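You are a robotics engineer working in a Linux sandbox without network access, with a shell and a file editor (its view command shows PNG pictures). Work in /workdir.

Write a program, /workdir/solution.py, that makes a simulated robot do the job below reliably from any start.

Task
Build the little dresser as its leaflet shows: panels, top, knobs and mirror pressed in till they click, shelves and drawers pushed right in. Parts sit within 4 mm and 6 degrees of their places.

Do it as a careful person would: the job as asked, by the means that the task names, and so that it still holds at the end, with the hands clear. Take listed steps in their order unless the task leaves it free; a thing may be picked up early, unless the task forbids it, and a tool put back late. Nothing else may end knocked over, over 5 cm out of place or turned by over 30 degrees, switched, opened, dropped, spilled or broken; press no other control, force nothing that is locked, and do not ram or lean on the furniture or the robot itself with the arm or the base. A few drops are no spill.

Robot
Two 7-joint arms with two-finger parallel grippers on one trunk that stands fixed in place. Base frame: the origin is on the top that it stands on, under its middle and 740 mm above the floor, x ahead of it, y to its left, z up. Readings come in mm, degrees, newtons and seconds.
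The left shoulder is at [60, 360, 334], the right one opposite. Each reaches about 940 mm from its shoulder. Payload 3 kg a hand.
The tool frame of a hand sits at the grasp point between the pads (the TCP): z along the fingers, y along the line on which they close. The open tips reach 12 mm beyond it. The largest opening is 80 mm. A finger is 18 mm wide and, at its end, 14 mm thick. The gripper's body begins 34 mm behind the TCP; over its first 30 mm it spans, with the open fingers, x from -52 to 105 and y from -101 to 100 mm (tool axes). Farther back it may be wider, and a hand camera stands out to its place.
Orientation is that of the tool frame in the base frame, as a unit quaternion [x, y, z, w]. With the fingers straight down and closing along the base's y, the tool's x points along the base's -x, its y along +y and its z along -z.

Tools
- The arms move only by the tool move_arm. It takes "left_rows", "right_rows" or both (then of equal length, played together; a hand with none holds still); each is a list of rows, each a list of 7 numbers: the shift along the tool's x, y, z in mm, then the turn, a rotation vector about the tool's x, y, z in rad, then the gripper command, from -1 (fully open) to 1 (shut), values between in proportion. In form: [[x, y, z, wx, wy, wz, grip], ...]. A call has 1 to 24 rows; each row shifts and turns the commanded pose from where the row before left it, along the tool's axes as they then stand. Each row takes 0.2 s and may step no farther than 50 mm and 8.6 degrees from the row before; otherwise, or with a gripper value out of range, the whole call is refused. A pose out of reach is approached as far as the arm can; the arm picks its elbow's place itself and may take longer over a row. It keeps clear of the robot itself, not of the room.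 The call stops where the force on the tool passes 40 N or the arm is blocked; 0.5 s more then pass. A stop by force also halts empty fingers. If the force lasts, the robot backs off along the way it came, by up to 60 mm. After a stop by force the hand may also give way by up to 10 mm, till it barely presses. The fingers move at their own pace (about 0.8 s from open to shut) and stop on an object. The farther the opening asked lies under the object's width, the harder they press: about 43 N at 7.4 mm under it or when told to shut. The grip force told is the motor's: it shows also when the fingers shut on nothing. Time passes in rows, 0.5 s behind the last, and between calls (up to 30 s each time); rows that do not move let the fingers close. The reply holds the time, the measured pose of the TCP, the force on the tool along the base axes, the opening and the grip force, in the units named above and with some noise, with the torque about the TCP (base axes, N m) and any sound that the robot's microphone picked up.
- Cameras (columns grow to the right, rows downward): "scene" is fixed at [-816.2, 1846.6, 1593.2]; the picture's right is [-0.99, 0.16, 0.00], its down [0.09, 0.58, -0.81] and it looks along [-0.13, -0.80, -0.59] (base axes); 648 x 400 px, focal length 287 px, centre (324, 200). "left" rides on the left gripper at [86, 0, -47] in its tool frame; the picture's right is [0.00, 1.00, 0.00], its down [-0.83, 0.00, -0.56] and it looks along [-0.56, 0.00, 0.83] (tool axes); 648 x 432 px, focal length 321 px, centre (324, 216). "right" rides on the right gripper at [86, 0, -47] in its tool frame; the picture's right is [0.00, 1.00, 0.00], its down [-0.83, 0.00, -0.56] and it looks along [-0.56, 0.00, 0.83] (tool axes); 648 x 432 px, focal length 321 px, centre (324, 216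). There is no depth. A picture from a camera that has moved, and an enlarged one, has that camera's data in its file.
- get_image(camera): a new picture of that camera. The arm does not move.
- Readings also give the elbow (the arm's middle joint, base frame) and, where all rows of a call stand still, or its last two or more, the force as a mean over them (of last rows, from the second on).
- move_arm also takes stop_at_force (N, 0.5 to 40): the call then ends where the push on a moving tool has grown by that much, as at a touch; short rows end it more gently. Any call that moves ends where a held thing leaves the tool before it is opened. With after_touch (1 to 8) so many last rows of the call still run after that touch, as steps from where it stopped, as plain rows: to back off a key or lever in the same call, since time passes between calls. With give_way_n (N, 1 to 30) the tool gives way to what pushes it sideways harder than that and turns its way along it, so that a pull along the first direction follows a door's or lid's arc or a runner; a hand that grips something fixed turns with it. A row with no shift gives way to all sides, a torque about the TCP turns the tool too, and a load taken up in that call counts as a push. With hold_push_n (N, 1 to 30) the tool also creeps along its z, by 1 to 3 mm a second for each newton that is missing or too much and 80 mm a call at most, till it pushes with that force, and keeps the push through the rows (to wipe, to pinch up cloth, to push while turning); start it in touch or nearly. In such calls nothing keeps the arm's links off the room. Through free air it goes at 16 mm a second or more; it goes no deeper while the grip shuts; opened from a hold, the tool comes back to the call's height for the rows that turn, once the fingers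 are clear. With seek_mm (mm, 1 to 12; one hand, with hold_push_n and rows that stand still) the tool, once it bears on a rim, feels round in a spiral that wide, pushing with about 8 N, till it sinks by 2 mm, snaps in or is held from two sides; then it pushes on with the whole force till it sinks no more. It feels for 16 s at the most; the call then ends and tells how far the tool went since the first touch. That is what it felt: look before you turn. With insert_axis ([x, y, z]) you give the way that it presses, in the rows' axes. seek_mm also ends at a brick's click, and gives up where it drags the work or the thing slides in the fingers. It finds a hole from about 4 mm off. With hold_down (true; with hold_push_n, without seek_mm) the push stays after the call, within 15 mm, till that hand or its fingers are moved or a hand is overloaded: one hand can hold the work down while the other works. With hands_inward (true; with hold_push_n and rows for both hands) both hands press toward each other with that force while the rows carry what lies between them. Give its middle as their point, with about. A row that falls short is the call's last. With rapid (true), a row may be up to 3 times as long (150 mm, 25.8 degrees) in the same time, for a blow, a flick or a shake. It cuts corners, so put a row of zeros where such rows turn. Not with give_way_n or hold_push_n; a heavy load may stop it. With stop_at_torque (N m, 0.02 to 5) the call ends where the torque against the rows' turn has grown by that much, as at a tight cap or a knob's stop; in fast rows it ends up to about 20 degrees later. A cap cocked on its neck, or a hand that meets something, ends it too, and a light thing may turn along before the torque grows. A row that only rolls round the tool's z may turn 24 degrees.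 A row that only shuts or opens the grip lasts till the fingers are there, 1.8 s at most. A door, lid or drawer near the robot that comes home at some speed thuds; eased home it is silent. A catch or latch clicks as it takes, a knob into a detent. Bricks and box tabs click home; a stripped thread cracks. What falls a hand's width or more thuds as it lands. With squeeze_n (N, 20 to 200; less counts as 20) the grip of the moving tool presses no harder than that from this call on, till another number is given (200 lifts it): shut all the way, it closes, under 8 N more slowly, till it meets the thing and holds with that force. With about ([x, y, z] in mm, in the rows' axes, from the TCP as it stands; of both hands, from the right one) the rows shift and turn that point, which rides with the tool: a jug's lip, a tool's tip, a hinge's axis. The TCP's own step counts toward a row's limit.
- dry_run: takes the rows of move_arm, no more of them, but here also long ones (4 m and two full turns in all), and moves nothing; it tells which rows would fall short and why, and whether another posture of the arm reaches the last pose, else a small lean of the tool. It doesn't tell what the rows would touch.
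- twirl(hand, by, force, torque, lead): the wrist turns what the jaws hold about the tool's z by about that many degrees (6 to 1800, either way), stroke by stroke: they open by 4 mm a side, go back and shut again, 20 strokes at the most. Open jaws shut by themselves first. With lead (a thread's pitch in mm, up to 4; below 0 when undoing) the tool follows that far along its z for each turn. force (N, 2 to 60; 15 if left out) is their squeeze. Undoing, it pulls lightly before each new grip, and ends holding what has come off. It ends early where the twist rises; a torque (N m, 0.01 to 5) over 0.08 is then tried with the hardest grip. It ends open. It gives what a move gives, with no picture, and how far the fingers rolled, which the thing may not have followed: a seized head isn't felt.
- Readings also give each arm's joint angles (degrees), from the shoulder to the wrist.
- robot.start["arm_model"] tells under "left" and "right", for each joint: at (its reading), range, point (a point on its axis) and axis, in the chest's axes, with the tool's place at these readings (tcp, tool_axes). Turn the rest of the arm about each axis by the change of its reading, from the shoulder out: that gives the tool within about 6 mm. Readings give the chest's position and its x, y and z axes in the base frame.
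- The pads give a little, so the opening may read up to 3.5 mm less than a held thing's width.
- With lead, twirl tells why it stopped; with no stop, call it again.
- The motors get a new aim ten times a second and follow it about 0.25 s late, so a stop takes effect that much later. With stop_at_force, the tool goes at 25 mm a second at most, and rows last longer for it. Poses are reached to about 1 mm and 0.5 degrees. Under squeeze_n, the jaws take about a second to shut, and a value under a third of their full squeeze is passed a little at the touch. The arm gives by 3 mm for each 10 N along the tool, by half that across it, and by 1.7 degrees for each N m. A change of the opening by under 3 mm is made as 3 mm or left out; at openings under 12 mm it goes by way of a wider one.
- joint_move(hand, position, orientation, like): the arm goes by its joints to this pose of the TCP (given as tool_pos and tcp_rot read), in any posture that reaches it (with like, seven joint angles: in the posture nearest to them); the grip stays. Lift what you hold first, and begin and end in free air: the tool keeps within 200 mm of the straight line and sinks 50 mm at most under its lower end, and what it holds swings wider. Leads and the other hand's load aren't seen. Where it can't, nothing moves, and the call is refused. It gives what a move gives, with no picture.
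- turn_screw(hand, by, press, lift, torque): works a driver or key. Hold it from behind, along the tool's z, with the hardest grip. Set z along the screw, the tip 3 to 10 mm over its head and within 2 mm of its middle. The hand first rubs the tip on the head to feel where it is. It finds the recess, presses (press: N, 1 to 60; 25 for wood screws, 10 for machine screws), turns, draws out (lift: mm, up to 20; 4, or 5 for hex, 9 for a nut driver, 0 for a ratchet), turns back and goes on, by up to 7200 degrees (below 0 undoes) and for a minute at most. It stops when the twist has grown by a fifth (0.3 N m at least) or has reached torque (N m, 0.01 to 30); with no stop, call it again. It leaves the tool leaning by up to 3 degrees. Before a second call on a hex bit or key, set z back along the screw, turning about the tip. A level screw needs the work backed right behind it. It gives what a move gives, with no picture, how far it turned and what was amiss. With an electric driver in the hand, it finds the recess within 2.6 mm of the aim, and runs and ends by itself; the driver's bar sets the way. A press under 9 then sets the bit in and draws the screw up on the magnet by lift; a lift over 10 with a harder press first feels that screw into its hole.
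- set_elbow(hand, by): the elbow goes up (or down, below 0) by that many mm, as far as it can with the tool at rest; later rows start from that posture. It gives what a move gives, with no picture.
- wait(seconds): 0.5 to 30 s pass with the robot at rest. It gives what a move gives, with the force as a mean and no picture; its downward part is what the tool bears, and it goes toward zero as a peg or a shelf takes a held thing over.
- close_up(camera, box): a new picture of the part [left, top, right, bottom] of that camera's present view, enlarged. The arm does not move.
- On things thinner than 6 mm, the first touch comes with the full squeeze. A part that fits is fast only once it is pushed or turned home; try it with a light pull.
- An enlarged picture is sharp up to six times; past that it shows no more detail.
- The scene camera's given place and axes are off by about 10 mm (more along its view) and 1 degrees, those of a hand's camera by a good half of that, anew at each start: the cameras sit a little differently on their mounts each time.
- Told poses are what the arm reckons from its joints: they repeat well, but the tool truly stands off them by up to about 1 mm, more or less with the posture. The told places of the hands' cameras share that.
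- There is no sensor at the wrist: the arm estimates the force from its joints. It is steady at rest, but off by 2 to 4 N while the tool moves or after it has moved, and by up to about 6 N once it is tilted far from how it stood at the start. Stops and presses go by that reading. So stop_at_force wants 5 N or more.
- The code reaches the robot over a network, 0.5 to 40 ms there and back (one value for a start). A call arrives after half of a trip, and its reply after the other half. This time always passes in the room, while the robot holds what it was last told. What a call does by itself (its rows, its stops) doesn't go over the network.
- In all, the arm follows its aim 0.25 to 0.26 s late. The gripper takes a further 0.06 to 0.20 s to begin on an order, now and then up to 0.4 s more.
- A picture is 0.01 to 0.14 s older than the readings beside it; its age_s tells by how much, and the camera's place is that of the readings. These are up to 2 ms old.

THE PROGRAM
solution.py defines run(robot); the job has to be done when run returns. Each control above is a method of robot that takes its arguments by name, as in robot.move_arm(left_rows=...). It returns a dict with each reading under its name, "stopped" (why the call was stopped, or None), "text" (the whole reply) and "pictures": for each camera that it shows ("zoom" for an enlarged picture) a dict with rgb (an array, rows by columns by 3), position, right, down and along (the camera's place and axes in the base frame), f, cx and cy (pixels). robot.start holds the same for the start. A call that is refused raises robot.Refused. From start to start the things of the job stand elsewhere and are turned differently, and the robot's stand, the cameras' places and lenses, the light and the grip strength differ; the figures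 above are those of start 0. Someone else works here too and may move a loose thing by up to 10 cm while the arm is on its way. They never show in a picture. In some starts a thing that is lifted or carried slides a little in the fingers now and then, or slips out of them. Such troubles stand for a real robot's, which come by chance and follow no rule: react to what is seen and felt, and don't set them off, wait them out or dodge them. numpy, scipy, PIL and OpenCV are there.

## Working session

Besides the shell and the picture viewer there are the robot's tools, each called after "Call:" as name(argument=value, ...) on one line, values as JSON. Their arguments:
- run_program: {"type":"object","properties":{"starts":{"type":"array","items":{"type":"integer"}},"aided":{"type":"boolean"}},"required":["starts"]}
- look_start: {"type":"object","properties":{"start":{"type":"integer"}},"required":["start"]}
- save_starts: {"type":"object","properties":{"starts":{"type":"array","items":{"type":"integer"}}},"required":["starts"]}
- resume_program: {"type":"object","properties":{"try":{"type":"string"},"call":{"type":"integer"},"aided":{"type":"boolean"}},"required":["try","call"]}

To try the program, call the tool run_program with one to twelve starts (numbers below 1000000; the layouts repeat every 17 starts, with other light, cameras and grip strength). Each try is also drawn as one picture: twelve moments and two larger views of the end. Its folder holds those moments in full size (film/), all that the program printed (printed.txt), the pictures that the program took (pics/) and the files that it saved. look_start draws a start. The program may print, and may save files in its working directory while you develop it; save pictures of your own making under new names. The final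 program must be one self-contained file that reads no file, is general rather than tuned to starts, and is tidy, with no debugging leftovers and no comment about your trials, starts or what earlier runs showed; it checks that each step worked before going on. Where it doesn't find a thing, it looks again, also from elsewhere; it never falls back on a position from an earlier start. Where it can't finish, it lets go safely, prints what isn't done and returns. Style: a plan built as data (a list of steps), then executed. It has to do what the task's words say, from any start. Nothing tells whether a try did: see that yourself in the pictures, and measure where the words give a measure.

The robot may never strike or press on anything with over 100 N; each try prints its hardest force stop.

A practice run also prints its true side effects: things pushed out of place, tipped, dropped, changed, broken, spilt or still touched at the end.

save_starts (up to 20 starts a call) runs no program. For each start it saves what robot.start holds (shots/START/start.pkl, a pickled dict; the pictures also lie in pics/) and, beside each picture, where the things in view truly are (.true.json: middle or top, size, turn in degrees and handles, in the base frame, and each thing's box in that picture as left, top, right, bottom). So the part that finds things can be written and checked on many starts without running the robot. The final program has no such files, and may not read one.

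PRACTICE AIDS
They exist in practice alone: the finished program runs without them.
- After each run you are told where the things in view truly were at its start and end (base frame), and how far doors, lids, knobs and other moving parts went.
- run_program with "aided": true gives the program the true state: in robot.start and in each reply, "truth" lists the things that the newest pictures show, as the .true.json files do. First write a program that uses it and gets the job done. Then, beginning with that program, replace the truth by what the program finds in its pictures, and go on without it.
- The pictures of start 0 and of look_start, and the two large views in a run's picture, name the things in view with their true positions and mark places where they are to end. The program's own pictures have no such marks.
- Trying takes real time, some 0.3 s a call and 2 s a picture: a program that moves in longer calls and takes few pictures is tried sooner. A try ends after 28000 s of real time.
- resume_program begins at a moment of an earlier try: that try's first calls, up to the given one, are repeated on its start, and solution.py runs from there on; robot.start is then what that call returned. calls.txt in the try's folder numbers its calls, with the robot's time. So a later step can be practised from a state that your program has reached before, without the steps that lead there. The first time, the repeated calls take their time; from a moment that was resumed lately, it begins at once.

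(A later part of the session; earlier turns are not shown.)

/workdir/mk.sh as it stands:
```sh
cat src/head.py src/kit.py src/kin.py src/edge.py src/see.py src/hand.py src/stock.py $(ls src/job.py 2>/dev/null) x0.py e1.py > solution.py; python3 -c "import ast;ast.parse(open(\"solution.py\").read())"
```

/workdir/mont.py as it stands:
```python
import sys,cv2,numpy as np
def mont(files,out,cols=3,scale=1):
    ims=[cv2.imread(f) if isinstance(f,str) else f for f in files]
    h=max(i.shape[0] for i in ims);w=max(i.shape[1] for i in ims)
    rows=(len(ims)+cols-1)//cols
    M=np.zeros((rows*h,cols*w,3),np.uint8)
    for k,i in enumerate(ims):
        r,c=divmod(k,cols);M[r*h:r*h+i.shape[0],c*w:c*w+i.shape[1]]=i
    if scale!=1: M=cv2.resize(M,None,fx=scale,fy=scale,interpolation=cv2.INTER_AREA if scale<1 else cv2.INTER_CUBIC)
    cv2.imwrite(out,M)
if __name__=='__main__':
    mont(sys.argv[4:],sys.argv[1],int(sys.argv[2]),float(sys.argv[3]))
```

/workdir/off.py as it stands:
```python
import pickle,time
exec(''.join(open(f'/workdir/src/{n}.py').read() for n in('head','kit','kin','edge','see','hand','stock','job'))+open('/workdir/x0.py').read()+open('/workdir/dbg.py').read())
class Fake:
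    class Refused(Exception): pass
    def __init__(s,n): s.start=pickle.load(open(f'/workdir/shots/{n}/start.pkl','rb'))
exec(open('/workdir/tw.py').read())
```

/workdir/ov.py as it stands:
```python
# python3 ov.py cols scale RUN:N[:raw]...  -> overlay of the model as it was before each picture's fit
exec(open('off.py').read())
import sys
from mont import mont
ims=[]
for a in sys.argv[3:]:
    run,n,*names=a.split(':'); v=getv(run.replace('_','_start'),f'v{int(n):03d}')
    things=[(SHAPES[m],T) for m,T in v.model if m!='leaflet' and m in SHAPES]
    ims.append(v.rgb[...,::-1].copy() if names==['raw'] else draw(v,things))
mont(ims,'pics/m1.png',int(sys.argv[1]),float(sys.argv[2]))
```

```bash
cd /workdir && sed -n 760,1040p src/job.py; cat src/main.py
```

```text
            elif height() < 5 and not self.clicked(heard):
                self.press(hand, 31 if kind.clicks else 9, hand.T[2, 3] - height() - 6)
                if kind.clicks and not self.clicked(heard) and height() < 3:
                    self.right_itself(hand)
                    self.press(hand, 31, hand.T[2, 3] - height() - 6)
        self.check_hold(hand)
        log("in", height(), self.sounds[heard:])
        part.fitted = self.clicked(heard) if kind.clicks else not short and height() < 4
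        if part.fitted or short and height() < min(short + 4, kind.entry - 3):
            part.put(self.lead(part, spot, 0 if part.fitted else max(height(), 0)), self.dresser)
        return part.parent is self.dresser

    def insert(self, hand, part, spot):
        """Puts a held part into its seat and lets go."""
        sees, views = self.shows(hand, self.dresser), []
        if sees:
            views.append(hand.look(self.room.corners(self.dresser)))
            self.measure(self.dresser, views)
        self.verify_hold(hand)
        for attempt in range(4):
            aside = not sees or attempt >= (1 if part.name in PLATES else 2)
            if self.line_up(hand, part, spot, [] if attempt else views, aside) and self.feel_in(hand, part, spot, attempt or part.name == "knob"):
                return self.let_go(hand, self.grips[hand].opening)
            hand.glide(shift(z=(self.lead(part, spot, KINDS[part.name].entry + 22) - part.T)[2, 3]) @ hand.T, step=5)
        self.grips[hand] = self.grips[hand]._replace(short=None) if part.name == "knob" else self.grips[hand]
        raise Trouble(f"the {part.name} does not go in")

    def ease_in(self, hand, tool):
        """Where the front of a drawer has caught on the edge above it: draws it off that with the fingertips, and pushes on to tool."""
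        for aside in (-2, -2.5, 5):
            self.press(hand, 5, tool[2, 3] - 1, relax=False)
            hand.move(shift(*aside * self.dresser.T[:3, 2]) @ hand.aim, step=1)
            if hand.move(shift(z=tool[2, 3] - hand.aim[2, 3]) @ hand.aim, step=2, stop_at_force=8):
                return

    def push_home(self, part, seat):
        """Presses a part that is in its seat with the closed fingertips."""
        kind, option, dresser = KINDS[part.name], self.push_option(part), self.dresser
        hand, way = option.hand, self.pick_way(part, option.grip, lambda T: [])
        hand.open(0)
        hand.enter(way, option.postures)
        view = hand.look(self.room.corners(dresser))
        proud = (part.T - dresser.T @ seat)[2, 3]
        if not kind.clicks:
            self.adjust(part, view, (2, 2.5, 5, 0.5, 0.5, 0.5), [shift(z=-sunk) @ part.T for sunk in np.arange(0, proud + 5, 10)])
        self.measure(dresser, [view])
        if not self.adjust(part, view, (1.5, 1.5, 1, 0.5, 0.5, 0.5)) or not self.is_seated(part, seat):
            part.put(part.T)
            raise Missing(part)
        home = shift(z=(dresser.T @ seat - part.T)[2, 3]) @ part.T
        tool = shift(z=-2) @ home @ option.grip.T
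        hand.glide(shift(z=20) @ part.T @ option.grip.T)
        self.tare, heard = hand.read("ft_force")[2], len(self.sounds)
        hand.move(tool, step=3, stop_at_force=8)
        if not self.clicked(heard) and (hand.T - tool)[2, 3] < 6:
            self.press(hand, 31 if kind.clicks else 7, tool[2, 3] - 5)
        if not kind.clicks and (hand.T - tool)[2, 3] > 2:
            self.ease_in(hand, tool)
        above = (hand.T - tool)[2, 3]
        log("pushed", above, self.sounds[heard:])
        part.fitted = self.clicked(heard) or abs(above) < (0.8 if kind.clicks else 2)
        hand.glide(way[0])
        if not part.fitted:
            raise Trouble(f"the {part.name} is not home")
        part.put(home, dresser)
        self.adjust(part, hand.look(self.room.corners(part)), (1.5, 1.5, 0, 0.3, 0.3, 0.5))

    def carry(self, option, part):
        hand, self.latest = option.hand, part
        log("carry", part.name, hand.name, option.cost, untwist(option.grip.T), option.spot.seat is None and untwist(option.spot.T))
        pick, motion = self.skimming(option, part)
        if pick:
            self.grasp(pick, part, motion)
            hand.move(*[T @ inv(part.local) for T in motion(part.T)], step=20, stop_at_force=20)
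            self.check_hold(hand)
            if apart(part.T, option.spot.T) < 25:
                return self.set_down(hand, part, option.spot, 12)
        elif hand.held is not part:
            lift = self.lift(part)
            self.grasp(option, part, lift)
            hand.glide(*lift(hand.aim))
            self.check_hold(hand)
        way = self.place_way(part, option.grip._replace(T=inv(part.local)), option.spot)
        hand.enter(way, hand.postures(way, self.room.riders(hand)))
        self.check_hold(hand)
        if option.spot.seat is None:
            self.set_down(hand, part, option.spot)
        else:
            self.insert(hand, part, option.spot)

    # -- the steps

    def fit(self, name, seat):
        """Gets a loose part of this kind into its seat; if need be by way of places on the table, or after moving the dresser."""
        for _ in range(7):
            if any(part.fitted and apart(part.T, self.dresser.T @ seat) < 8 for part in self.all(name)):
                return
            for hand in self.hands:
                if hand.held and hand.held.name != name:
                    self.put_aside(hand.held)
            parts = [part for part in self.loose(name) if part.parent in self.hands]
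            seated = [part for part in self.loose(name) if not parts and self.is_seated(part, seat)]
            if seated:
                seated[0].put(seated[0].T, self.dresser)
                self.push_home(seated[0], seat)
                continue
            for part in self.loose(name):
                if name == "shelf" and part.astray and not part.parent:
                    part.put(min((part.T, part.T @ UPENDED_SHELF), key=lambda T: self.hardship(part, T)))
            parts = parts or sorted(self.loose(name), key=lambda part: (part is not self.latest, self.hardship(part, part.T)))
            moves = itertools.chain(((self.next_move(part, seat), part) for part in parts), self.clearings(parts, seat),
                                    ((self.unloading(part), part) for part in parts if self.room.need and (part.astray or part.parent in self.hands)))
            option, part = next((move for move in moves if move[0]), (None, None))
            strays = [part for part in parts if part.astray and not part.parent]
            if option:
                if part.name == "knob block":
                    self.homes.setdefault(part, part.T)
                self.carry(option, part)
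            elif not (self.room.need and any(map(self.stand_up, strays)) or self.room.need > 1 and any(map(self.shove, strays))):
                break
        raise Cramped(f"no grip gets the {name} to its place")

    def put_aside(self, thing):
        """Sets a thing down that was being moved out of the way."""
        spots = self.asides(thing, lambda: True) if thing in self.homes else self.stages(thing, HERE, lambda: True)
        option = self.transfer(thing, spots, 1)
        if not option:
            raise Cramped(f"there is no place for the {thing.name}")
        self.carry(option, thing)

    def hardship(self, part, T):
        """How hard a part is to take in the pose T."""
        with self.supposing(part, T, part.parent):
            return min((pick.cost for pick in itertools.islice(self.picks(part, self.grips_of(part)), 2)), default=np.inf)

    def make_room(self):
        """Stands the dresser where it can be laid down and filled. If it has fallen on its back and no hand can raise it, it stays so."""
        dresser = self.dresser
        if self.tilting or not dresser.parent and leaning(dresser.T) > 45 and self.tip_option(90, 0):
            self.tip(0)
        if dresser.parent or leaning(dresser.T) < 45 and not self.workable():
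            option = self.transfer(dresser, self.sites(), 2)
            if not option:
                raise Cramped("there is no room to lay the dresser down")
            self.carry(option, dresser)

    def tip(self, end):
        """Tips the dresser to an angle, also from half way."""
        dresser = self.dresser
        if not self.tilting:
            if not dresser.parent and abs(leaning(dresser.T) - end) < 10:
                return
            if dresser.parent or end and self.room.need > 1 and not self.tip_option(leaning(dresser.T), end):
                self.make_room()
            option = self.tip_option(leaning(dresser.T), end)
            if not option:
                raise Cramped("no hand can tip the dresser")
            self.grasp(option, dresser, tipping(leaning(dresser.T), end))
        hand = dresser.parent
        hand.move(*[T @ inv(dresser.local) for T in tipping(leaning(dresser.T), end)(dresser.T)], step=8, angle=5, stop_at_force=22)
        self.check_hold(hand)
        if abs(leaning(dresser.T) - end) > 7:
            hand.move(shift(z=2) @ hand.aim)
            raise Trouble("the dresser has caught while being tipped")
        dresser.put(level(dresser.T @ inv(tipped(end))) @ tipped(end))
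        log("tipped", hand.read("ft_force"))
        self.let_go(hand, self.grips[hand].opening)
        self.measure(dresser, [self.overlook(self.room.corners(dresser).mean(0)[:2], 480).look(self.room.corners(dresser), 30)])

    def look_over(self):
        """Looks at the front of the standing dresser. A drawer that has slid out no longer counts as fitted."""
        dresser, corners = self.dresser, self.room.corners(self.dresser)
        bearings = np.degrees(np.arctan2(dresser.T[1, 1], dresser.T[0, 1])) + np.array([25, -25, 0, 50, -50])
        hand = next((hand for slope in (50, 68) for hand in self.nearest(dresser.T[:2, 3]) if hand.watch(corners.mean(0), bearings, [slope])), None)
        view = (hand or self.overlook(apply(dresser.T, (0, -130, 0))[:2], 480)).look(corners, 50)
        self.measure(dresser, [view])
        for drawer in sorted(self.all("drawer"), key=lambda drawer: -drawer.T[2, 3]):
            for knob in self.all("knob"):
                if apart(knob.T, drawer.T @ shift(y=18.5)) < 8:
                    knob.put(knob.T, drawer)
            if drawer.fitted:
                seat = min((dresser.T @ step.seat for step in FILLING if step.part == "drawer"), key=lambda T: apart(T, drawer.T))
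                drawer.put(seat @ shift(x=(inv(seat) @ drawer.T)[0, 3]), dresser)
            shape, others = self.room.whole(drawer), self.around(drawer)
            home, *out = [Fit(shape, drawer.T @ shift(z=z), [view], (0.6, 0.4, 0.6 + 2 * bool(z), 0.2, 0.3, 0.2), others) for z in (0, *range(6, 70, 6))]
            fit = max(out, key=lambda fit: fit.weight)
            log("front", home.score, home.weight, fit.score, fit.weight, untwist(inv(drawer.T) @ fit.T)[2])
            if drawer.parent and fit.score > 0.5 and fit.weight > home.weight + 0.08 and apart(fit.T, drawer.T) > 2.5:
                drawer.fitted = False
                drawer.put(fit.T, dresser)
            elif drawer.parent and home.score < 0.25 and not self.loose("drawer"):
                drawer.fitted = False
                drawer.put(drawer.T)
                raise Missing(drawer)

    def stand_clear(self):
        for hand in self.hands:
            if not hand.park():
                raise Unreachable(f"the {hand.name} arm does not get clear")

    # -- when something goes wrong

    def back_off(self):
        """Takes the hands away from whatever they are close to."""
        for hand in self.hands:
            hand.aim = hand.T
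            if hand.held:
                self.regard(hand)
            if hand.held is not self.dresser and hand.fits([hand.T] * 2, hand.opening, load=self.room.riders(hand), margin=25) < 0:
                hand.move(shift(z=70) @ hand.T if hand.held else hand.T @ shift(z=-70), step=15, stop_at_force=20)

    def attempt(self, step):
        """Does a step, and after a setback finds out how things stand and tries again. Tells whether it is done."""
        self.room.assume(0)
        lost = None
        for hand in self.hands:
            hand.barred.clear()
        for trial in range(18):
            try:
                if trial:
                    self.back_off()
                if lost:
                    self.find_again(lost.thing, *lost.places)
                    lost = None
                step.action(self)
                return True
            except (Trouble, self.robot.Refused) as trouble:
                print(f"{step.words}: {trouble}")
                log("TROUBLE", trouble)
                lost = trouble if isinstance(trouble, Missing) else lost
                if isinstance(trouble, Cramped):
                    if self.room.need > 3:
                        break
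                    self.room.assume(self.room.need + 1)
        return False

    def give_up(self):
        """Lowers whatever the hands hold till it rests, lets go and stands clear."""
        for hand in self.hands:
            part, hand.aim = hand.held, hand.T
            if part:
                with suppress(Trouble, self.robot.Refused):
                    option = self.unloading(part)
                    if option:
                        hand.enter(self.place_way(part, option.grip, option.spot))
                hand.move(shift(z=-self.room.corners(part)[:, 2].min() - 2) @ hand.aim, step=10, stop_at_force=8)
                part.put(part.T)
                with suppress(Trouble):
                    self.let_go(hand, self.grips[hand].opening)
        with suppress(Trouble, self.robot.Refused):
            self.back_off()
        with suppress(Trouble, self.robot.Refused):
            self.stand_clear()


Step = namedtuple("Step", "words action part seat", defaults=(None, None))
FLOORS = (18, 60.7, 102.7)


def fitting(words, part, seat):
    return Step(words, lambda builder: builder.fit(part, seat), part, seat)


FILLING = [Step("lay the dresser on its back", lambda builder: builder.tip(90)),
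           *[fitting(f"slide shelf {k + 1} in", "shelf", shift(0, 41, z) @ turn("x", 90)) for k, z in enumerate((58.9, 100.9))],
           *[fitting(f"push drawer {k + 1} in", "drawer", shift(0, -52, z + 0.5) @ turn("x", 90)) for k, z in enumerate(FLOORS)],
           *[fitting(f"press knob {k + 1} in", "knob", shift(0, -52, z + 18.8) @ turn("x", 90)) for k, z in enumerate(FLOORS)],
           Step("stand the dresser up", lambda builder: builder.tip(0)),
           Step("see that the drawers have stayed in", Builder.look_over)]
PLAN = [Step("find the kit", Builder.survey),
        fitting("press the back panel in", "back", shift(0, 44, 18)),
        *[fitting(f"press the {which} side in", "side", shift(x, -3, 18) @ turn("z", 90)) for which, x in (("left", -59), ("right", 59))],
        fitting("press the top on", "top", shift(z=140)),
        Step("stand the dresser where there is room", Builder.make_room),
        *FILLING,
        fitting("press the mirror in", "mirror", shift(0, 24, 168)),
        Step("stand clear", Builder.stand_clear)]


def run(robot):
    builder, todo, repeats = Builder(robot), list(PLAN), 2
    while todo and builder.attempt(todo[0]):
        if todo.pop(0) is FILLING[-1] and builder.loose("drawer") and repeats:
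            todo[:0], repeats = FILLING, repeats - 1
    if todo:
        builder.give_up()
        print("Not done:", "; ".join(step.words for step in todo))
    else:
        print("Not done: a drawer does not stay in" if builder.loose("drawer") else "The dresser is built.")
```

```bash
cd /workdir && python3 ov.py 3 0.66 080_68:10:raw 080_68:14:raw 080_68:17:raw 079_68:91:raw 079_68:94:raw 079_68:96:raw
```

```text
(no output)
```

View /workdir/pics/m1.png

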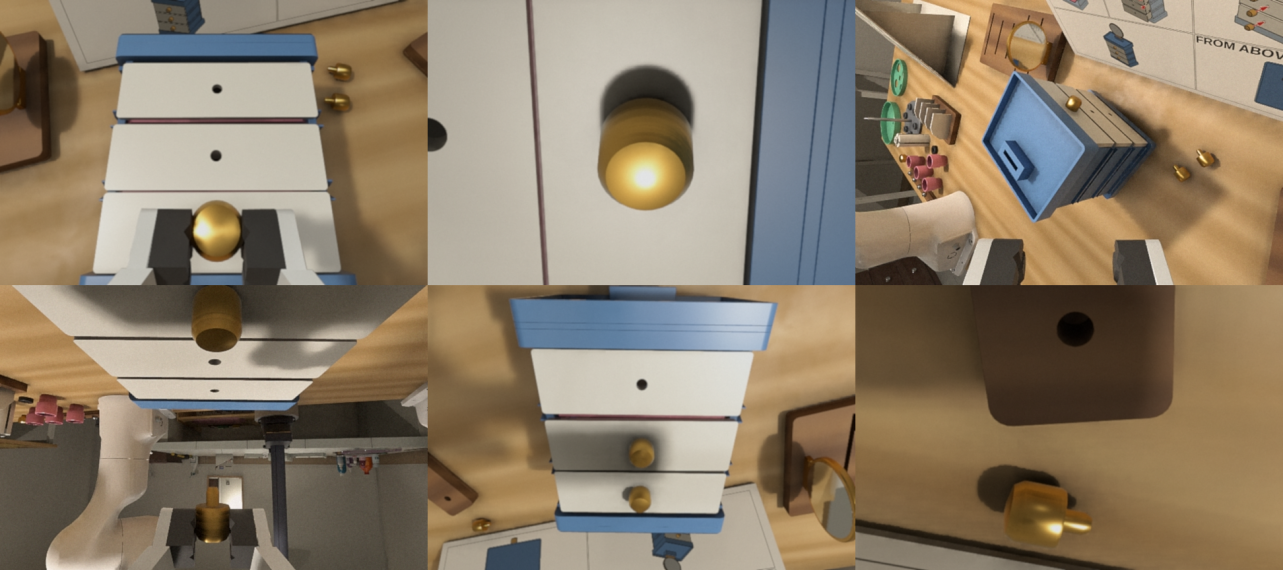

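```bash
cd /workdir && grep -v -e '  press' -e pic -e shows -e measure -e adjust runs/081_start70/log.txt | cut -c1-160 | head -50; echo; grep -v -e '  press' -e pic -e shows -e measure -e adjust runs/082_start72/log.txt | cut -c1-160 | head -50
```

```text
== 13 press knob 2 in
TROUBLE no grip gets the knob to its place
carry knob block left 4.22 [0.0 0.0 17.0 -127.3 127.3 0.0] [416.9 -169.8 -0.0 0.0 -0.0 97.0]
grip knob block left 39.60 [0.8 -0.5 0.1 -0.3 -0.3 0.1]
in hand knob block 0.81 [-0.2 0.1 -0.0 -0.0 -0.2 -0.1]
set down [0.3 0.7 0.0 0.2 -0.1 -0.1]
carry knob left 6.76 [0.0 7.9 12.3 90.7 90.7 -52.4] False
grip knob left 14.50 [0.1 -0.3 0.1 0.3 -0.3 0.3]
in hand knob 0.78 [-0.1 0.0 -0.2 -0.0 -0.4 -0.0]
in hand knob 0.77 [-0.0 -0.0 -0.1 0.0 -0.1 -0.0]
entered 2.46 [-2.2 2.8 3.6]
in 3.56 []
pushed 1.42 ['heard: snap']
done 13 True clock 1130.50 cpu 30.08
== 14 press knob 3 in
TROUBLE no grip gets the knob to its place
TROUBLE no grip gets the knob to its place
TROUBLE no grip gets the knob to its place
TROUBLE no grip gets the knob to its place
carry knob right 9.46 [0.0 6.5 4.0 75.7 -58.1 58.1] [441.0 3.9 8.0 89.4 -11.8 -11.8]
grip knob right 16.50 [0.0 -0.2 0.1 0.2 0.2 -0.2]
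set down [0.2 0.3 -0.3 0.4 0.2 -0.3]
knob now 0.88 [1.0 -0.0 -0.1 0.0 1.8 0.0]
carry knob right 6.26 [0.0 7.9 13.3 100.8 100.8 -41.8] False
grip knob right 14.90 [-0.1 0.3 -0.1 0.0 0.0 0.1]
in hand knob 0.82 [-0.1 -0.2 -0.2 0.1 -0.1 -0.0]
in hand knob 0.79 [-0.0 0.0 -0.0 -0.0 -0.1 0.0]
entered 2.82 [-0.3 -0.7 1.0]
in 2.82 []
pushed 1.59 ['heard: snap']
done 14 True clock 1243.80 cpu 145.07
== 15 stand the dresser up
grip plinth right 45.90 [-0.1 -0.0 0.4 0.1 -0.1 -0.0]
tipped [-6.7 -0.8 2.8]
done 15 True clock 1291.30 cpu 3.59
== 16 see that the drawers have stayed in
front 0.71 0.52 0.74 0.55 1.31
front 0.77 0.62 0.78 0.63 1.07
front 0.85 0.69 0.86 0.69 1.01
done 16 True clock 1295.80 cpu 1.58
== 17 press the mirror in
carry mirror right 4.94 [0.0 0.0 72.0 180.0 0.0 0.0] False
grip mirror right 5.60 [-0.6 -0.0 0.5 -0.0 -0.3 -0.2]
entered 6.53 [-0.3 -2.2 0.0]
in -0.17 ['heard: snap']
done 17 True clock 1347.20 cpu 2.07
== 18 stand clear
done 18 True clock 1353.00 cpu 0.26

== 13 press knob 2 in
carry knob right 8.96 [0.0 6.5 4.0 69.3 69.3 -69.3] [276.5 138.0 8.0 52.4 90.7 90.7]
grip knob right 14.80 [0.0 0.3 0.4 0.2 0.3 -0.0]
set down [-0.1 0.0 0.3 0.1 0.1 0.1]
knob now 0.81 [-1.3 -0.0 0.7 0.0 -0.1 -0.0]
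carry knob left 10.36 [0.0 7.9 12.3 90.7 90.7 -52.4] False
grip knob left 14.80 [0.4 0.9 0.5 -0.1 0.1 -0.1]
in hand knob 0.79 [-0.0 -0.1 -0.1 0.1 0.0 -0.0]
entered 4.08 [-0.5 -0.2 7.5]
in 3.94 []
pushed 0.96 ['heard: snap']
done 13 True clock 1014.70 cpu 6.54
== 14 press knob 3 in
carry knob right 13.90 [0.0 6.5 4.0 84.9 -35.2 35.2] [317.2 117.2 8.0 41.8 100.8 100.8]
grip knob right 17.30 [-0.1 0.1 0.3 0.3 -0.0 0.4]
set down [0.4 -0.5 0.3 0.1 0.2 -0.1]
knob now 0.81 [-4.1 -0.0 -2.2 0.0 18.3 0.0]
carry knob left 9.97 [0.0 7.9 12.3 90.7 -90.7 52.4] False
grip knob left 14.80 [-0.1 -0.4 0.2 -0.0 -0.3 -0.0]
in hand knob 0.79 [-0.2 -0.1 -0.4 0.0 1.5 0.0]
in hand knob 0.76 [0.0 0.0 0.0 0.0 1.5 0.0]
entered 2.29 [0.2 1.6 1.8]
in 2.39 []
pushed 1.01 ['heard: snap']
done 14 True clock 1113.20 cpu 6.32
== 15 stand the dresser up
grip plinth left 45.70 [-0.2 -0.1 0.8 -0.1 0.4 0.1]
tipped [3.7 -6.2 8.3]
TROUBLE the plinth has shifted
done 15 True clock 1152.00 cpu 1.27
== 16 see that the drawers have stayed in
front 0.85 0.62 0.88 0.64 1.79
front 0.91 0.73 0.91 0.74 0.94
front 0.90 0.72 0.90 0.72 0.23
done 16 True clock 1157.90 cpu 1.57
== 17 press the mirror in
carry mirror left 4.43 [0.0 0.0 62.0 0.0 180.0 0.0] False
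grip mirror left 5.80 [-0.1 0.0 0.2 0.2 0.0 0.1]
entered 6.27 [2.2 -0.5 3.7]
in -0.03 ['heard: snap']
done 17 True clock 1198.30 cpu 2.25
== 18 stand clear
done 18 True clock 1203.00 cpu 0.27
```

```bash
cd /workdir && echo '{"last":99}' > cfg.json && sh mk.sh && cp -r src src_083; cat sm.sh
```

```text
# sh sm.sh RUN -> short summary of each try
for d in runs/$1*/; do echo "$(basename $d): $(awk '/^done/{k=$2;ok=$3;c=$5} END{print "step",k,ok,c}' $d/log.txt)"; awk '/^  pic/{p=$2} /^==/{s=$2} /^TROUBLE|^LOST|pop|thud|crack|^seek/{l=substr($0,1,110); if(l!=last) print "   ",s,"#"p,l; last=l}' $d/log.txt | head -${2:-14}; done
```

Call:
run_program(starts=[79,80,81,82,83,84,85,86,87,88,89,90])

```text
start 79: the program ran to its end; ended at 1648 s after 1243 calls; force stops 0; side effects: none; picture: runs/083_start79/film.png
truly, at the start (base frame, mm): dresser plinth middle [425.0, 92.0, 9.0], turned 173.0 degrees; slide-in shelf middle [492.0, 293.0, 49.0], turned 10.0 degrees; slide-in shelf middle [499.0, 253.0, 49.0], turned 10.0 degrees; little drawer middle [166.0, 7.0, 19.0], turned -178.0 degrees; little drawer middle [441.0, -81.0, 19.0], turned 173.0 degrees; little drawer middle [184.0, -165.0, 19.0], turned -152.0 degrees; back panel middle [470.0, 414.0, 80.0], turned 10.0 degrees; side panel middle [477.0, 374.0, 80.0], turned -80.0 degrees; side panel middle [484.0, 334.0, 80.0], turned -80.0 degrees; dresser top middle [209.0, 195.0, 14.0], turned -72.0 degrees; round mirror middle [506.0, 213.0, 57.0], turned 10.0 degrees; dresser leaflet middle [644.0, -65.0, 133.0], turned -90.0 degrees; panel block middle [488.0, 314.0, 10.0], turned -80.0 degrees; knob block middle [430.0, -230.0, 9.0], turned -90.0 degrees; dish divider middle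 [265.0, 495.0, 35.0], turned -180.0 degrees; dish divider middle [265.0, 535.0, 35.0], turned -180.0 degrees
truly, at the end (base frame, mm): dresser plinth middle [415.0, 71.0, 9.0], turned 75.0 degrees; slide-in shelf middle [419.0, 70.0, 100.0], turned 76.0 degrees; slide-in shelf middle [417.0, 70.0, 58.0], turned 75.0 degrees; little drawer middle [422.0, 70.0, 37.0], turned 75.0 degrees; little drawer middle [422.0, 68.0, 79.0], turned 75.0 degrees; little drawer middle [424.0, 69.0, 121.0], turned 75.0 degrees; back panel middle [372.0, 82.0, 79.0], turned -105.0 degrees; side panel middle [432.0, 127.0, 79.0], turned 75.0 degrees; side panel middle [403.0, 13.0, 79.0], turned 76.0 degrees; dresser top middle [415.0, 71.0, 154.0], turned 75.0 degrees; drawer knob middle [468.0, 56.0, 79.0], turned -105.0 degrees; drawer knob middle [468.0, 57.0, 37.0], turned -105.0 degrees; drawer knob middle [470.0, 57.0, 121.0], turned 75.0 degrees; round mirror middle [391.0, 77.0, 206.0], turned -105.0 degrees
push drawer 3 in: the plinth is not where it was
push drawer 3 in: the plinth is not where it was
push drawer 3 in: the plinth is not where it was
push drawer 3 in: the plinth is not where it was
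push drawer 3 in: the plinth is not where it was
push drawer 3 in: the plinth is not where it was
stand the dresser up: the plinth has shifted
REDO

start 80: the program ran to its end; ended at 1392 s after 1119 calls; force stops 0; side effects: none; picture: runs/083_start80/film.png
truly, at the start (base frame, mm): dresser plinth middle [308.0, 28.0, 9.0], turned -176.0 degrees; slide-in shelf middle [561.0, 278.0, 49.0], turned 10.0 degrees; slide-in shelf middle [568.0, 238.0, 49.0], turned 10.0 degrees; little drawer middle [265.0, -123.0, 19.0], turned 177.0 degrees; little drawer middle [444.0, -106.0, 19.0], turned 180.0 degrees; little drawer middle [220.0, -247.0, 19.0], turned -165.0 degrees; back panel middle [541.0, 400.0, 80.0], turned 10.0 degrees; side panel middle [548.0, 359.0, 80.0], turned -80.0 degrees; side panel middle [555.0, 319.0, 80.0], turned -80.0 degrees; dresser top middle [290.0, 281.0, 14.0], turned 31.0 degrees; drawer knob middle [440.0, -188.0, 8.0], turned 43.0 degrees; drawer knob middle [486.0, -313.0, 8.0], turned -3.0 degrees; round mirror middle [575.0, 198.0, 57.0], turned 10.0 degrees; dresser leaflet middle [631.0, -103.0, 133.0], turned -89.0 degrees; knob block middle [424.0, -223.0, 9.0], turned -87.0 degrees; panel block middle [558.0, 299.0, 10.0], turned -80.0 degrees
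truly, at the end (base frame, mm): dresser plinth middle [374.0, 79.0, 9.0], turned 90.0 degrees; slide-in shelf middle [376.0, 79.0, 100.0], turned -90.0 degrees; slide-in shelf middle [376.0, 78.0, 58.0], turned 90.0 degrees; little drawer middle [382.0, 78.0, 37.0], turned 90.0 degrees; little drawer middle [381.0, 79.0, 79.0], turned 90.0 degrees; little drawer middle [381.0, 78.0, 121.0], turned 90.0 degrees; back panel middle [330.0, 78.0, 79.0], turned -90.0 degrees; side panel middle [376.0, 138.0, 79.0], turned 91.0 degrees; side panel middle [377.0, 20.0, 79.0], turned 91.0 degrees; dresser top middle [374.0, 79.0, 154.0], turned 91.0 degrees; drawer knob middle [430.0, 79.0, 37.0], turned -90.0 degrees; drawer knob middle [429.0, 80.0, 79.0], turned 90.0 degrees; drawer knob middle [429.0, 78.0, 121.0], turned -90.0 degrees; round mirror middle [350.0, 78.0, 206.0], turned 91.0 degrees
press the top on: the top is not between the fingers
press the top on: the top is not where it was
press knob 3 in: the knob is not between the fingers
press knob 3 in: the knob is not where it was
press knob 3 in: no grip gets the knob to its place

start 81: the program ran to its end; ended at 1347 s after 1095 calls; force stops 0; side effects: none; picture: runs/083_start81/film.png
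truly, at the start (base frame, mm): dresser plinth middle [427.0, 76.0, 9.0], turned -165.0 degrees; slide-in shelf middle [403.0, 280.0, 49.0], turned -14.0 degrees; slide-in shelf middle [394.0, 240.0, 49.0], turned -14.0 degrees; little drawer middle [421.0, -67.0, 19.0], turned 173.0 degrees; little drawer middle [181.0, -214.0, 19.0], turned -179.0 degrees; back panel middle [432.0, 399.0, 80.0], turned -14.0 degrees; side panel middle [423.0, 359.0, 80.0], turned -104.0 degrees; side panel middle [413.0, 319.0, 80.0], turned -104.0 degrees; dresser top middle [164.0, 99.0, 14.0], turned 44.0 degrees; drawer knob middle [513.0, -268.0, 8.0], turned -162.0 degrees; round mirror middle [384.0, 200.0, 57.0], turned -14.0 degrees; dresser leaflet middle [644.0, -65.0, 133.0], turned -90.0 degrees; panel block middle [408.0, 299.0, 10.0], turned -104.0 degrees; knob block middle [423.0, -221.0, 9.0], turned -88.0 degrees; dish divider middle [265.0, 495.0, 35.0], turned -180.0 degrees; dish divider middle [265.0, 535.0, 35.0], turned -180.0 degrees
truly, at the end (base frame, mm): dresser plinth middle [439.0, 80.0, 9.0], turned 90.0 degrees; little drawer middle [446.0, 80.0, 37.0], turned 90.0 degrees; little drawer middle [446.0, 81.0, 121.0], turned 90.0 degrees; little drawer middle [446.0, 81.0, 79.0], turned 90.0 degrees; back panel middle [395.0, 80.0, 79.0], turned -90.0 degrees; side panel middle [442.0, 139.0, 79.0], turned 90.0 degrees; side panel middle [442.0, 21.0, 79.0], turned -90.0 degrees; dresser top middle [439.0, 80.0, 154.0], turned 90.0 degrees; drawer knob middle [494.0, 81.0, 79.0], turned 90.0 degrees; drawer knob middle [494.0, 80.0, 37.0], turned 90.0 degrees; round mirror middle [415.0, 80.0, 206.0], turned -90.0 degrees
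push drawer 2 in: the left hand did not get where it should
push drawer 2 in: the drawer is not where it was

start 82: the program ran to its end; ended at 1318 s after 1069 calls; force stops 0; side effects: none; picture: runs/083_start82/film.png
truly, at the start (base frame, mm): dresser plinth middle [397.0, 52.0, 9.0], turned 29.0 degrees; slide-in shelf middle [413.0, 264.0, 49.0], turned 0.0 degrees; slide-in shelf middle [413.0, 223.0, 49.0], turned 0.0 degrees; little drawer middle [214.0, -21.0, 19.0], turned -168.0 degrees; little drawer middle [436.0, -129.0, 19.0], turned -169.0 degrees; little drawer middle [262.0, -183.0, 19.0], turned 176.0 degrees; back panel middle [412.0, 387.0, 80.0], turned 0.0 degrees; side panel middle [412.0, 346.0, 80.0], turned -90.0 degrees; side panel middle [412.0, 305.0, 80.0], turned -90.0 degrees; dresser top middle [128.0, 184.0, 14.0], turned -25.0 degrees; drawer knob middle [373.0, -259.0, 8.0], turned -149.0 degrees; drawer knob middle [487.0, -214.0, 8.0], turned 93.0 degrees; drawer knob middle [521.0, -315.0, 8.0], turned -98.0 degrees; round mirror middle [413.0, 182.0, 57.0], turned 0.0 degrees; dresser leaflet middle [640.0, -5.0, 133.0], turned -89.0 degrees; panel block middle [412.0, 285.0, 10.0], turned -90.0 degrees
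truly, at the end (base frame, mm): dresser plinth middle [456.0, 61.0, 9.0], turned 76.0 degrees; slide-in shelf middle [459.0, 61.0, 58.0], turned 76.0 degrees; slide-in shelf middle [460.0, 60.0, 100.0], turned 75.0 degrees; little drawer middle [466.0, 59.0, 121.0], turned 76.0 degrees; little drawer middle [464.0, 59.0, 37.0], turned 76.0 degrees; back panel middle [414.0, 72.0, 79.0], turned 76.0 degrees; side panel middle [474.0, 118.0, 79.0], turned -104.0 degrees; side panel middle [445.0, 3.0, 79.0], turned 76.0 degrees; dresser top middle [456.0, 61.0, 154.0], turned 76.0 degrees; round mirror middle [433.0, 67.0, 206.0], turned -104.0 degrees

start 83: the program ran to its end; ended at 1296 s after 1078 calls; force stops 0; side effects: none; picture: runs/083_start83/film.png
truly, at the start (base frame, mm): dresser plinth middle [283.0, 78.0, 9.0], turned -69.0 degrees; slide-in shelf middle [555.0, 281.0, 49.0], turned 16.0 degrees; slide-in shelf middle [566.0, 241.0, 49.0], turned 16.0 degrees; little drawer middle [190.0, -70.0, 19.0], turned -176.0 degrees; little drawer middle [383.0, -80.0, 19.0], turned -171.0 degrees; back panel middle [522.0, 399.0, 80.0], turned 16.0 degrees; side panel middle [533.0, 359.0, 80.0], turned -74.0 degrees; side panel middle [544.0, 320.0, 80.0], turned -74.0 degrees; dresser top middle [336.0, 258.0, 14.0], turned 11.0 degrees; round mirror middle [577.0, 202.0, 57.0], turned 16.0 degrees; dresser leaflet middle [624.0, -64.0, 133.0], turned -89.0 degrees; panel block middle [550.0, 300.0, 10.0], turned -74.0 degrees; dish divider middle [265.0, 495.0, 35.0], turned -180.0 degrees; knob block middle [420.0, -227.0, 9.0], turned -94.0 degrees; dish divider middle [265.0, 535.0, 35.0], turned -180.0 degrees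; dish divider middle [265.0, 575.0, 35.0], turned -180.0 degrees
truly, at the end (base frame, mm): dresser plinth middle [401.0, 99.0, 9.0], turned 120.0 degrees; back panel middle [363.0, 77.0, 79.0], turned 120.0 degrees; side panel middle [374.0, 152.0, 79.0], turned 120.0 degrees; side panel middle [433.0, 50.0, 79.0], turned 119.0 degrees; dresser top middle [401.0, 99.0, 154.0], turned 120.0 degrees; round mirror middle [380.0, 87.0, 206.0], turned 120.0 degrees
press knob 2 in: the knob has slid in the fingers
press the mirror in: no grip gets the mirror to its place

start 84: the program ran to its end; ended at 1168 s after 964 calls; force stops 0; side effects: none; picture: runs/083_start84/film.png
truly, at the start (base frame, mm): dresser plinth middle [398.0, 364.0, 9.0], turned 48.0 degrees; slide-in shelf middle [520.0, 578.0, 49.0], turned 9.0 degrees; slide-in shelf middle [527.0, 538.0, 49.0], turned 9.0 degrees; little drawer middle [196.0, 232.0, 19.0], turned -145.0 degrees; little drawer middle [354.0, 188.0, 19.0], turned 177.0 degrees; back panel middle [500.0, 700.0, 80.0], turned 9.0 degrees; side panel middle [507.0, 659.0, 80.0], turned -81.0 degrees; side panel middle [513.0, 619.0, 80.0], turned -81.0 degrees; dresser top middle [219.0, 574.0, 14.0], turned -9.0 degrees; drawer knob middle [481.0, 5.0, 8.0], turned -87.0 degrees; round mirror middle [534.0, 498.0, 57.0], turned 9.0 degrees; dresser leaflet middle [627.0, 229.0, 133.0], turned -87.0 degrees; knob block middle [420.0, 60.0, 9.0], turned -90.0 degrees; panel block middle [517.0, 599.0, 10.0], turned -81.0 degrees; white corner tray middle [469.0, -140.0, 15.0], turned -90.0 degrees; pink corner tray middle [292.0, -140.0, 15.0], turned -90.0 degrees
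truly, at the end (base frame, mm): dresser plinth middle [223.0, 681.0, 9.0], turned -119.0 degrees; little drawer middle [216.0, 685.0, 79.0], turned -119.0 degrees; little drawer middle [216.0, 685.0, 121.0], turned -119.0 degrees; little drawer middle [216.0, 684.0, 37.0], turned -119.0 degrees; back panel middle [261.0, 659.0, 79.0], turned -119.0 degrees; side panel middle [191.0, 631.0, 79.0], turned 61.0 degrees; side panel middle [249.0, 734.0, 79.0], turned 61.0 degrees; dresser top middle [223.0, 681.0, 154.0], turned -119.0 degrees; round mirror middle [244.0, 669.0, 206.0], turned 61.0 degrees

start 85: the program ran to its end; ended at 1058 s after 908 calls; force stops 0; side effects: none; picture: runs/083_start85/film.png
truly, at the start (base frame, mm): dresser plinth middle [429.0, 23.0, 9.0], turned 161.0 degrees; slide-in shelf middle [532.0, 281.0, 49.0], turned 1.0 degrees; slide-in shelf middle [533.0, 240.0, 49.0], turned 1.0 degrees; little drawer middle [262.0, -89.0, 19.0], turned 180.0 degrees; little drawer middle [414.0, -116.0, 19.0], turned -180.0 degrees; little drawer middle [226.0, -234.0, 19.0], turned -146.0 degrees; back panel middle [531.0, 404.0, 80.0], turned 1.0 degrees; side panel middle [531.0, 363.0, 80.0], turned -89.0 degrees; side panel middle [532.0, 322.0, 80.0], turned -89.0 degrees; dresser top middle [257.0, 295.0, 14.0], turned 28.0 degrees; drawer knob middle [505.0, -196.0, 8.0], turned -91.0 degrees; round mirror middle [534.0, 199.0, 57.0], turned 1.0 degrees; dresser leaflet middle [646.0, -58.0, 133.0], turned -90.0 degrees; knob block middle [425.0, -219.0, 9.0], turned -72.0 degrees; panel block middle [532.0, 302.0, 10.0], turned -89.0 degrees; white corner tray middle [469.0, -440.0, 15.0], turned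 -90.0 degrees
truly, at the end (base frame, mm): dresser plinth middle [353.0, 99.0, 9.0], turned 90.0 degrees; little drawer middle [361.0, 99.0, 121.0], turned 90.0 degrees; little drawer middle [360.0, 99.0, 37.0], turned 90.0 degrees; little drawer middle [360.0, 99.0, 79.0], turned 90.0 degrees; back panel middle [309.0, 99.0, 79.0], turned -90.0 degrees; side panel middle [356.0, 40.0, 79.0], turned -90.0 degrees; side panel middle [356.0, 158.0, 79.0], turned 90.0 degrees; dresser top middle [353.0, 99.0, 154.0], turned 90.0 degrees; drawer knob middle [408.0, 99.0, 79.0], turned 90.0 degrees; drawer knob middle [408.0, 99.0, 37.0], turned 87.0 degrees; round mirror middle [329.0, 99.0, 206.0], turned -90.0 degrees

start 86: the program ran to its end; ended at 1053 s after 887 calls; force stops 0; side effects: none; picture: runs/083_start86/film.png
truly, at the start (base frame, mm): dresser plinth middle [408.0, 26.0, 9.0], turned -28.0 degrees; slide-in shelf middle [530.0, 276.0, 49.0], turned -13.0 degrees; slide-in shelf middle [520.0, 236.0, 49.0], turned -13.0 degrees; little drawer middle [420.0, -149.0, 19.0], turned 171.0 degrees; little drawer middle [216.0, -212.0, 19.0], turned 163.0 degrees; back panel middle [559.0, 395.0, 80.0], turned -13.0 degrees; side panel middle [549.0, 355.0, 80.0], turned -103.0 degrees; side panel middle [539.0, 316.0, 80.0], turned -103.0 degrees; dresser top middle [362.0, 309.0, 14.0], turned 87.0 degrees; drawer knob middle [523.0, -260.0, 8.0], turned 110.0 degrees; round mirror middle [511.0, 196.0, 57.0], turned -13.0 degrees; dresser leaflet middle [644.0, -65.0, 133.0], turned -90.0 degrees; panel block middle [535.0, 296.0, 10.0], turned -103.0 degrees; knob block middle [426.0, -241.0, 9.0], turned -89.0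 degrees; white corner tray middle [469.0, -440.0, 15.0], turned -90.0 degrees; dish divider middle [265.0, 495.0, 35.0], turned -180.0 degrees
truly, at the end (base frame, mm): dresser plinth middle [414.0, 89.0, 9.0], turned 149.0 degrees; little drawer middle [418.0, 96.0, 121.0], turned 149.0 degrees; little drawer middle [417.0, 96.0, 79.0], turned 149.0 degrees; little drawer middle [419.0, 95.0, 37.0], turned 149.0 degrees; back panel middle [392.0, 51.0, 79.0], turned 150.0 degrees; side panel middle [466.0, 62.0, 79.0], turned -31.0 degrees; side panel middle [365.0, 122.0, 79.0], turned -31.0 degrees; dresser top middle [414.0, 89.0, 154.0], turned 150.0 degrees; drawer knob middle [443.0, 138.0, 121.0], turned -31.0 degrees; round mirror middle [402.0, 68.0, 206.0], turned -30.0 degrees
stand the dresser up: the plinth has shifted

start 87: the program ran to its end; ended at 1187 s after 976 calls; force stops 0; side effects: none; picture: runs/083_start87/film.png
truly, at the start (base frame, mm): dresser plinth middle [301.0, 79.0, 9.0], turned 1.0 degrees; slide-in shelf middle [512.0, 288.0, 49.0], turned 19.0 degrees; slide-in shelf middle [526.0, 249.0, 49.0], turned 19.0 degrees; little drawer middle [268.0, -94.0, 19.0], turned 154.0 degrees; little drawer middle [430.0, -75.0, 19.0], turned 177.0 degrees; little drawer middle [237.0, -247.0, 19.0], turned 170.0 degrees; back panel middle [472.0, 404.0, 80.0], turned 19.0 degrees; side panel middle [485.0, 365.0, 80.0], turned -71.0 degrees; side panel middle [499.0, 327.0, 80.0], turned -71.0 degrees; dresser top middle [302.0, 274.0, 14.0], turned 79.0 degrees; drawer knob middle [383.0, -268.0, 8.0], turned 13.0 degrees; drawer knob middle [467.0, -235.0, 8.0], turned 145.0 degrees; round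 mirror middle [539.0, 211.0, 57.0], turned 19.0 degrees; dresser leaflet middle [620.0, -88.0, 133.0], turned -91.0 degrees; panel block middle [505.0, 307.0, 10.0], turned -71.0 degrees; knob block middle [422.0, -205.0, 9.0], turned -83.0 degrees
truly, at the end (base frame, mm): dresser plinth middle [358.0, 121.0, 9.0], turned 91.0 degrees; little drawer middle [365.0, 120.0, 37.0], turned 91.0 degrees; little drawer middle [365.0, 121.0, 121.0], turned 91.0 degrees; little drawer middle [365.0, 121.0, 79.0], turned 91.0 degrees; back panel middle [314.0, 120.0, 79.0], turned -90.0 degrees; side panel middle [361.0, 62.0, 79.0], turned -89.0 degrees; dresser top middle [358.0, 121.0, 154.0], turned 91.0 degrees; drawer knob middle [413.0, 121.0, 79.0], turned 91.0 degrees; drawer knob middle [413.0, 121.0, 37.0], turned -88.0 degrees; drawer knob middle [413.0, 121.0, 121.0], turned -89.0 degrees; round mirror middle [334.0, 121.0, 206.0], turned -89.0 degrees
press knob 3 in: no grip gets the knob to its place

start 88: the program ran to its end; ended at 1183 s after 998 calls; force stops 0; side effects: none; picture: runs/083_start88/film.png
truly, at the start (base frame, mm): dresser plinth middle [233.0, 89.0, 9.0], turned -98.0 degrees; slide-in shelf middle [446.0, 232.0, 49.0], turned -4.0 degrees; slide-in shelf middle [443.0, 191.0, 49.0], turned -4.0 degrees; little drawer middle [200.0, -77.0, 19.0], turned -175.0 degrees; little drawer middle [442.0, -46.0, 19.0], turned 166.0 degrees; little drawer middle [210.0, -226.0, 19.0], turned -152.0 degrees; back panel middle [455.0, 355.0, 80.0], turned -4.0 degrees; side panel middle [452.0, 314.0, 80.0], turned -94.0 degrees; side panel middle [449.0, 273.0, 80.0], turned -94.0 degrees; dresser top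 middle [278.0, 278.0, 14.0], turned -78.0 degrees; drawer knob middle [463.0, -270.0, 8.0], turned -90.0 degrees; round mirror middle [440.0, 150.0, 57.0], turned -4.0 degrees; dresser leaflet middle [641.0, -52.0, 133.0], turned -89.0 degrees; knob block middle [430.0, -230.0, 9.0], turned -90.0 degrees; panel block middle [447.0, 252.0, 10.0], turned -94.0 degrees; dish divider middle [265.0, 495.0, 35.0], turned -180.0 degrees
truly, at the end (base frame, mm): dresser plinth middle [340.0, 60.0, 9.0], turned 76.0 degrees; slide-in shelf middle [342.0, 59.0, 100.0], turned 76.0 degrees; slide-in shelf middle [342.0, 59.0, 58.0], turned 76.0 degrees; little drawer middle [347.0, 58.0, 121.0], turned 75.0 degrees; little drawer middle [347.0, 58.0, 79.0], turned 76.0 degrees; little drawer middle [347.0, 58.0, 37.0], turned 76.0 degrees; back panel middle [297.0, 71.0, 79.0], turned 76.0 degrees; side panel middle [357.0, 116.0, 79.0], turned 75.0 degrees; side panel middle [328.0, 2.0, 79.0], turned -104.0 degrees; dresser top middle [340.0, 60.0, 154.0], turned 76.0 degrees; drawer knob middle [393.0, 46.0, 37.0], turned -104.0 degrees; drawer knob middle [393.0, 46.0, 121.0], turned -105.0 degrees; drawer knob middle [393.0, 46.0, 79.0], turned -105.0 degrees; round mirror middle [316.0, 66.0, 206.0], turned 75.0 degrees

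start 89: the program ran to its end; ended at 1237 s after 1004 calls; force stops 0; side effects: none; picture: runs/083_start89/film.png
truly, at the start (base frame, mm): dresser plinth middle [341.0, 462.0, 9.0], turned 151.0 degrees; slide-in shelf middle [497.0, 671.0, 49.0], turned -8.0 degrees; slide-in shelf middle [492.0, 630.0, 49.0], turned -8.0 degrees; little drawer middle [236.0, 303.0, 19.0], turned 180.0 degrees; little drawer middle [444.0, 301.0, 19.0], turned 179.0 degrees; little drawer middle [284.0, 149.0, 19.0], turned -179.0 degrees; back panel middle [514.0, 793.0, 80.0], turned -8.0 degrees; side panel middle [508.0, 752.0, 80.0], turned -98.0 degrees; side panel middle [503.0, 712.0, 80.0], turned -98.0 degrees; dresser top middle [182.0, 661.0, 14.0], turned -104.0 degrees; drawer knob middle [512.0, 86.0, 8.0], turned 35.0 degrees; round mirror middle [486.0, 590.0, 57.0], turned -8.0 degrees; dresser leaflet middle [627.0, 328.0, 133.0], turned -88.0 degrees; knob block middle [434.0, 176.0, 9.0], turned -90.0 degrees; panel block middle [500.0, 691.0, 10.0], turned -98.0 degrees; white corner tray middle [469.0, -40.0, 15.0], turned -90.0 degrees
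truly, at the end (base frame, mm): dresser plinth middle [344.0, 557.0, 9.0], turned -149.0 degrees; little drawer middle [339.0, 563.0, 79.0], turned -149.0 degrees; little drawer middle [340.0, 564.0, 121.0], turned -149.0 degrees; little drawer middle [341.0, 564.0, 37.0], turned -149.0 degrees; back panel middle [367.0, 519.0, 79.0], turned -149.0 degrees; side panel middle [292.0, 529.0, 79.0], turned -149.0 degrees; dresser top middle [344.0, 557.0, 154.0], turned -149.0 degrees; drawer knob middle [315.0, 605.0, 121.0], turned -149.0 degrees; round mirror middle [356.0, 536.0, 206.0], turned 31.0 degrees
lay the dresser on its back: no hand can tip the dresser
push drawer 1 in: the drawer has slid in the fingers
press knob 3 in: the knob is not where it was

start 90: the program ran to its end; ended at 1832 s after 1510 calls; force stops 0; side effects: none; picture: runs/083_start90/film.png
truly, at the start (base frame, mm): dresser plinth middle [319.0, 146.0, 9.0], turned -29.0 degrees; slide-in shelf middle [460.0, 395.0, 49.0], turned 29.0 degrees; slide-in shelf middle [480.0, 359.0, 49.0], turned 29.0 degrees; little drawer middle [262.0, -21.0, 19.0], turned 178.0 degrees; little drawer middle [423.0, 1.0, 19.0], turned -176.0 degrees; back panel middle [401.0, 503.0, 80.0], turned 29.0 degrees; side panel middle [421.0, 467.0, 80.0], turned -61.0 degrees; side panel middle [440.0, 431.0, 80.0], turned -61.0 degrees; dresser top middle [233.0, 455.0, 14.0], turned 167.0 degrees; drawer knob middle [480.0, -130.0, 20.0], turned -90.0 degrees; round mirror middle [499.0, 323.0, 57.0], turned 29.0 degrees; dresser leaflet middle [622.0, 15.0, 133.0], turned -88.0 degrees; panel block middle [450.0, 413.0, 10.0], turned -61.0 degrees; dish divider middle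 [265.0, 595.0, 35.0], turned -180.0 degrees; dish divider middle [265.0, 635.0, 35.0], turned -180.0 degrees; dish divider middle [265.0, 675.0, 35.0], turned -180.0 degrees
truly, at the end (base frame, mm): dresser plinth middle [355.0, 140.0, 9.0], turned 90.0 degrees; slide-in shelf middle [358.0, 140.0, 100.0], turned -90.0 degrees; slide-in shelf middle [358.0, 140.0, 58.0], turned 90.0 degrees; little drawer middle [363.0, 140.0, 121.0], turned 90.0 degrees; little drawer middle [363.0, 140.0, 37.0], turned 90.0 degrees; little drawer middle [363.0, 140.0, 79.0], turned 90.0 degrees; back panel middle [311.0, 140.0, 79.0], turned 90.0 degrees; side panel middle [358.0, 199.0, 79.0], turned -90.0 degrees; side panel middle [358.0, 81.0, 79.0], turned -90.0 degrees; dresser top middle [355.0, 140.0, 154.0], turned 90.0 degrees; drawer knob middle [411.0, 140.0, 79.0], turned -90.0 degrees; drawer knob middle [411.0, 139.0, 121.0], turned -90.0 degrees; round mirror middle [331.0, 140.0, 206.0], turned -90.0 degrees
push drawer 1 in: the drawer does not come down on the table
push drawer 1 in: no grip gets the drawer to its place
push drawer 2 in: the right hand did not get where it should
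push drawer 2 in: the drawer is not where it was
press knob 1 in: the plinth is not where it was
press knob 2 in: the knob has slid in the fingers
```

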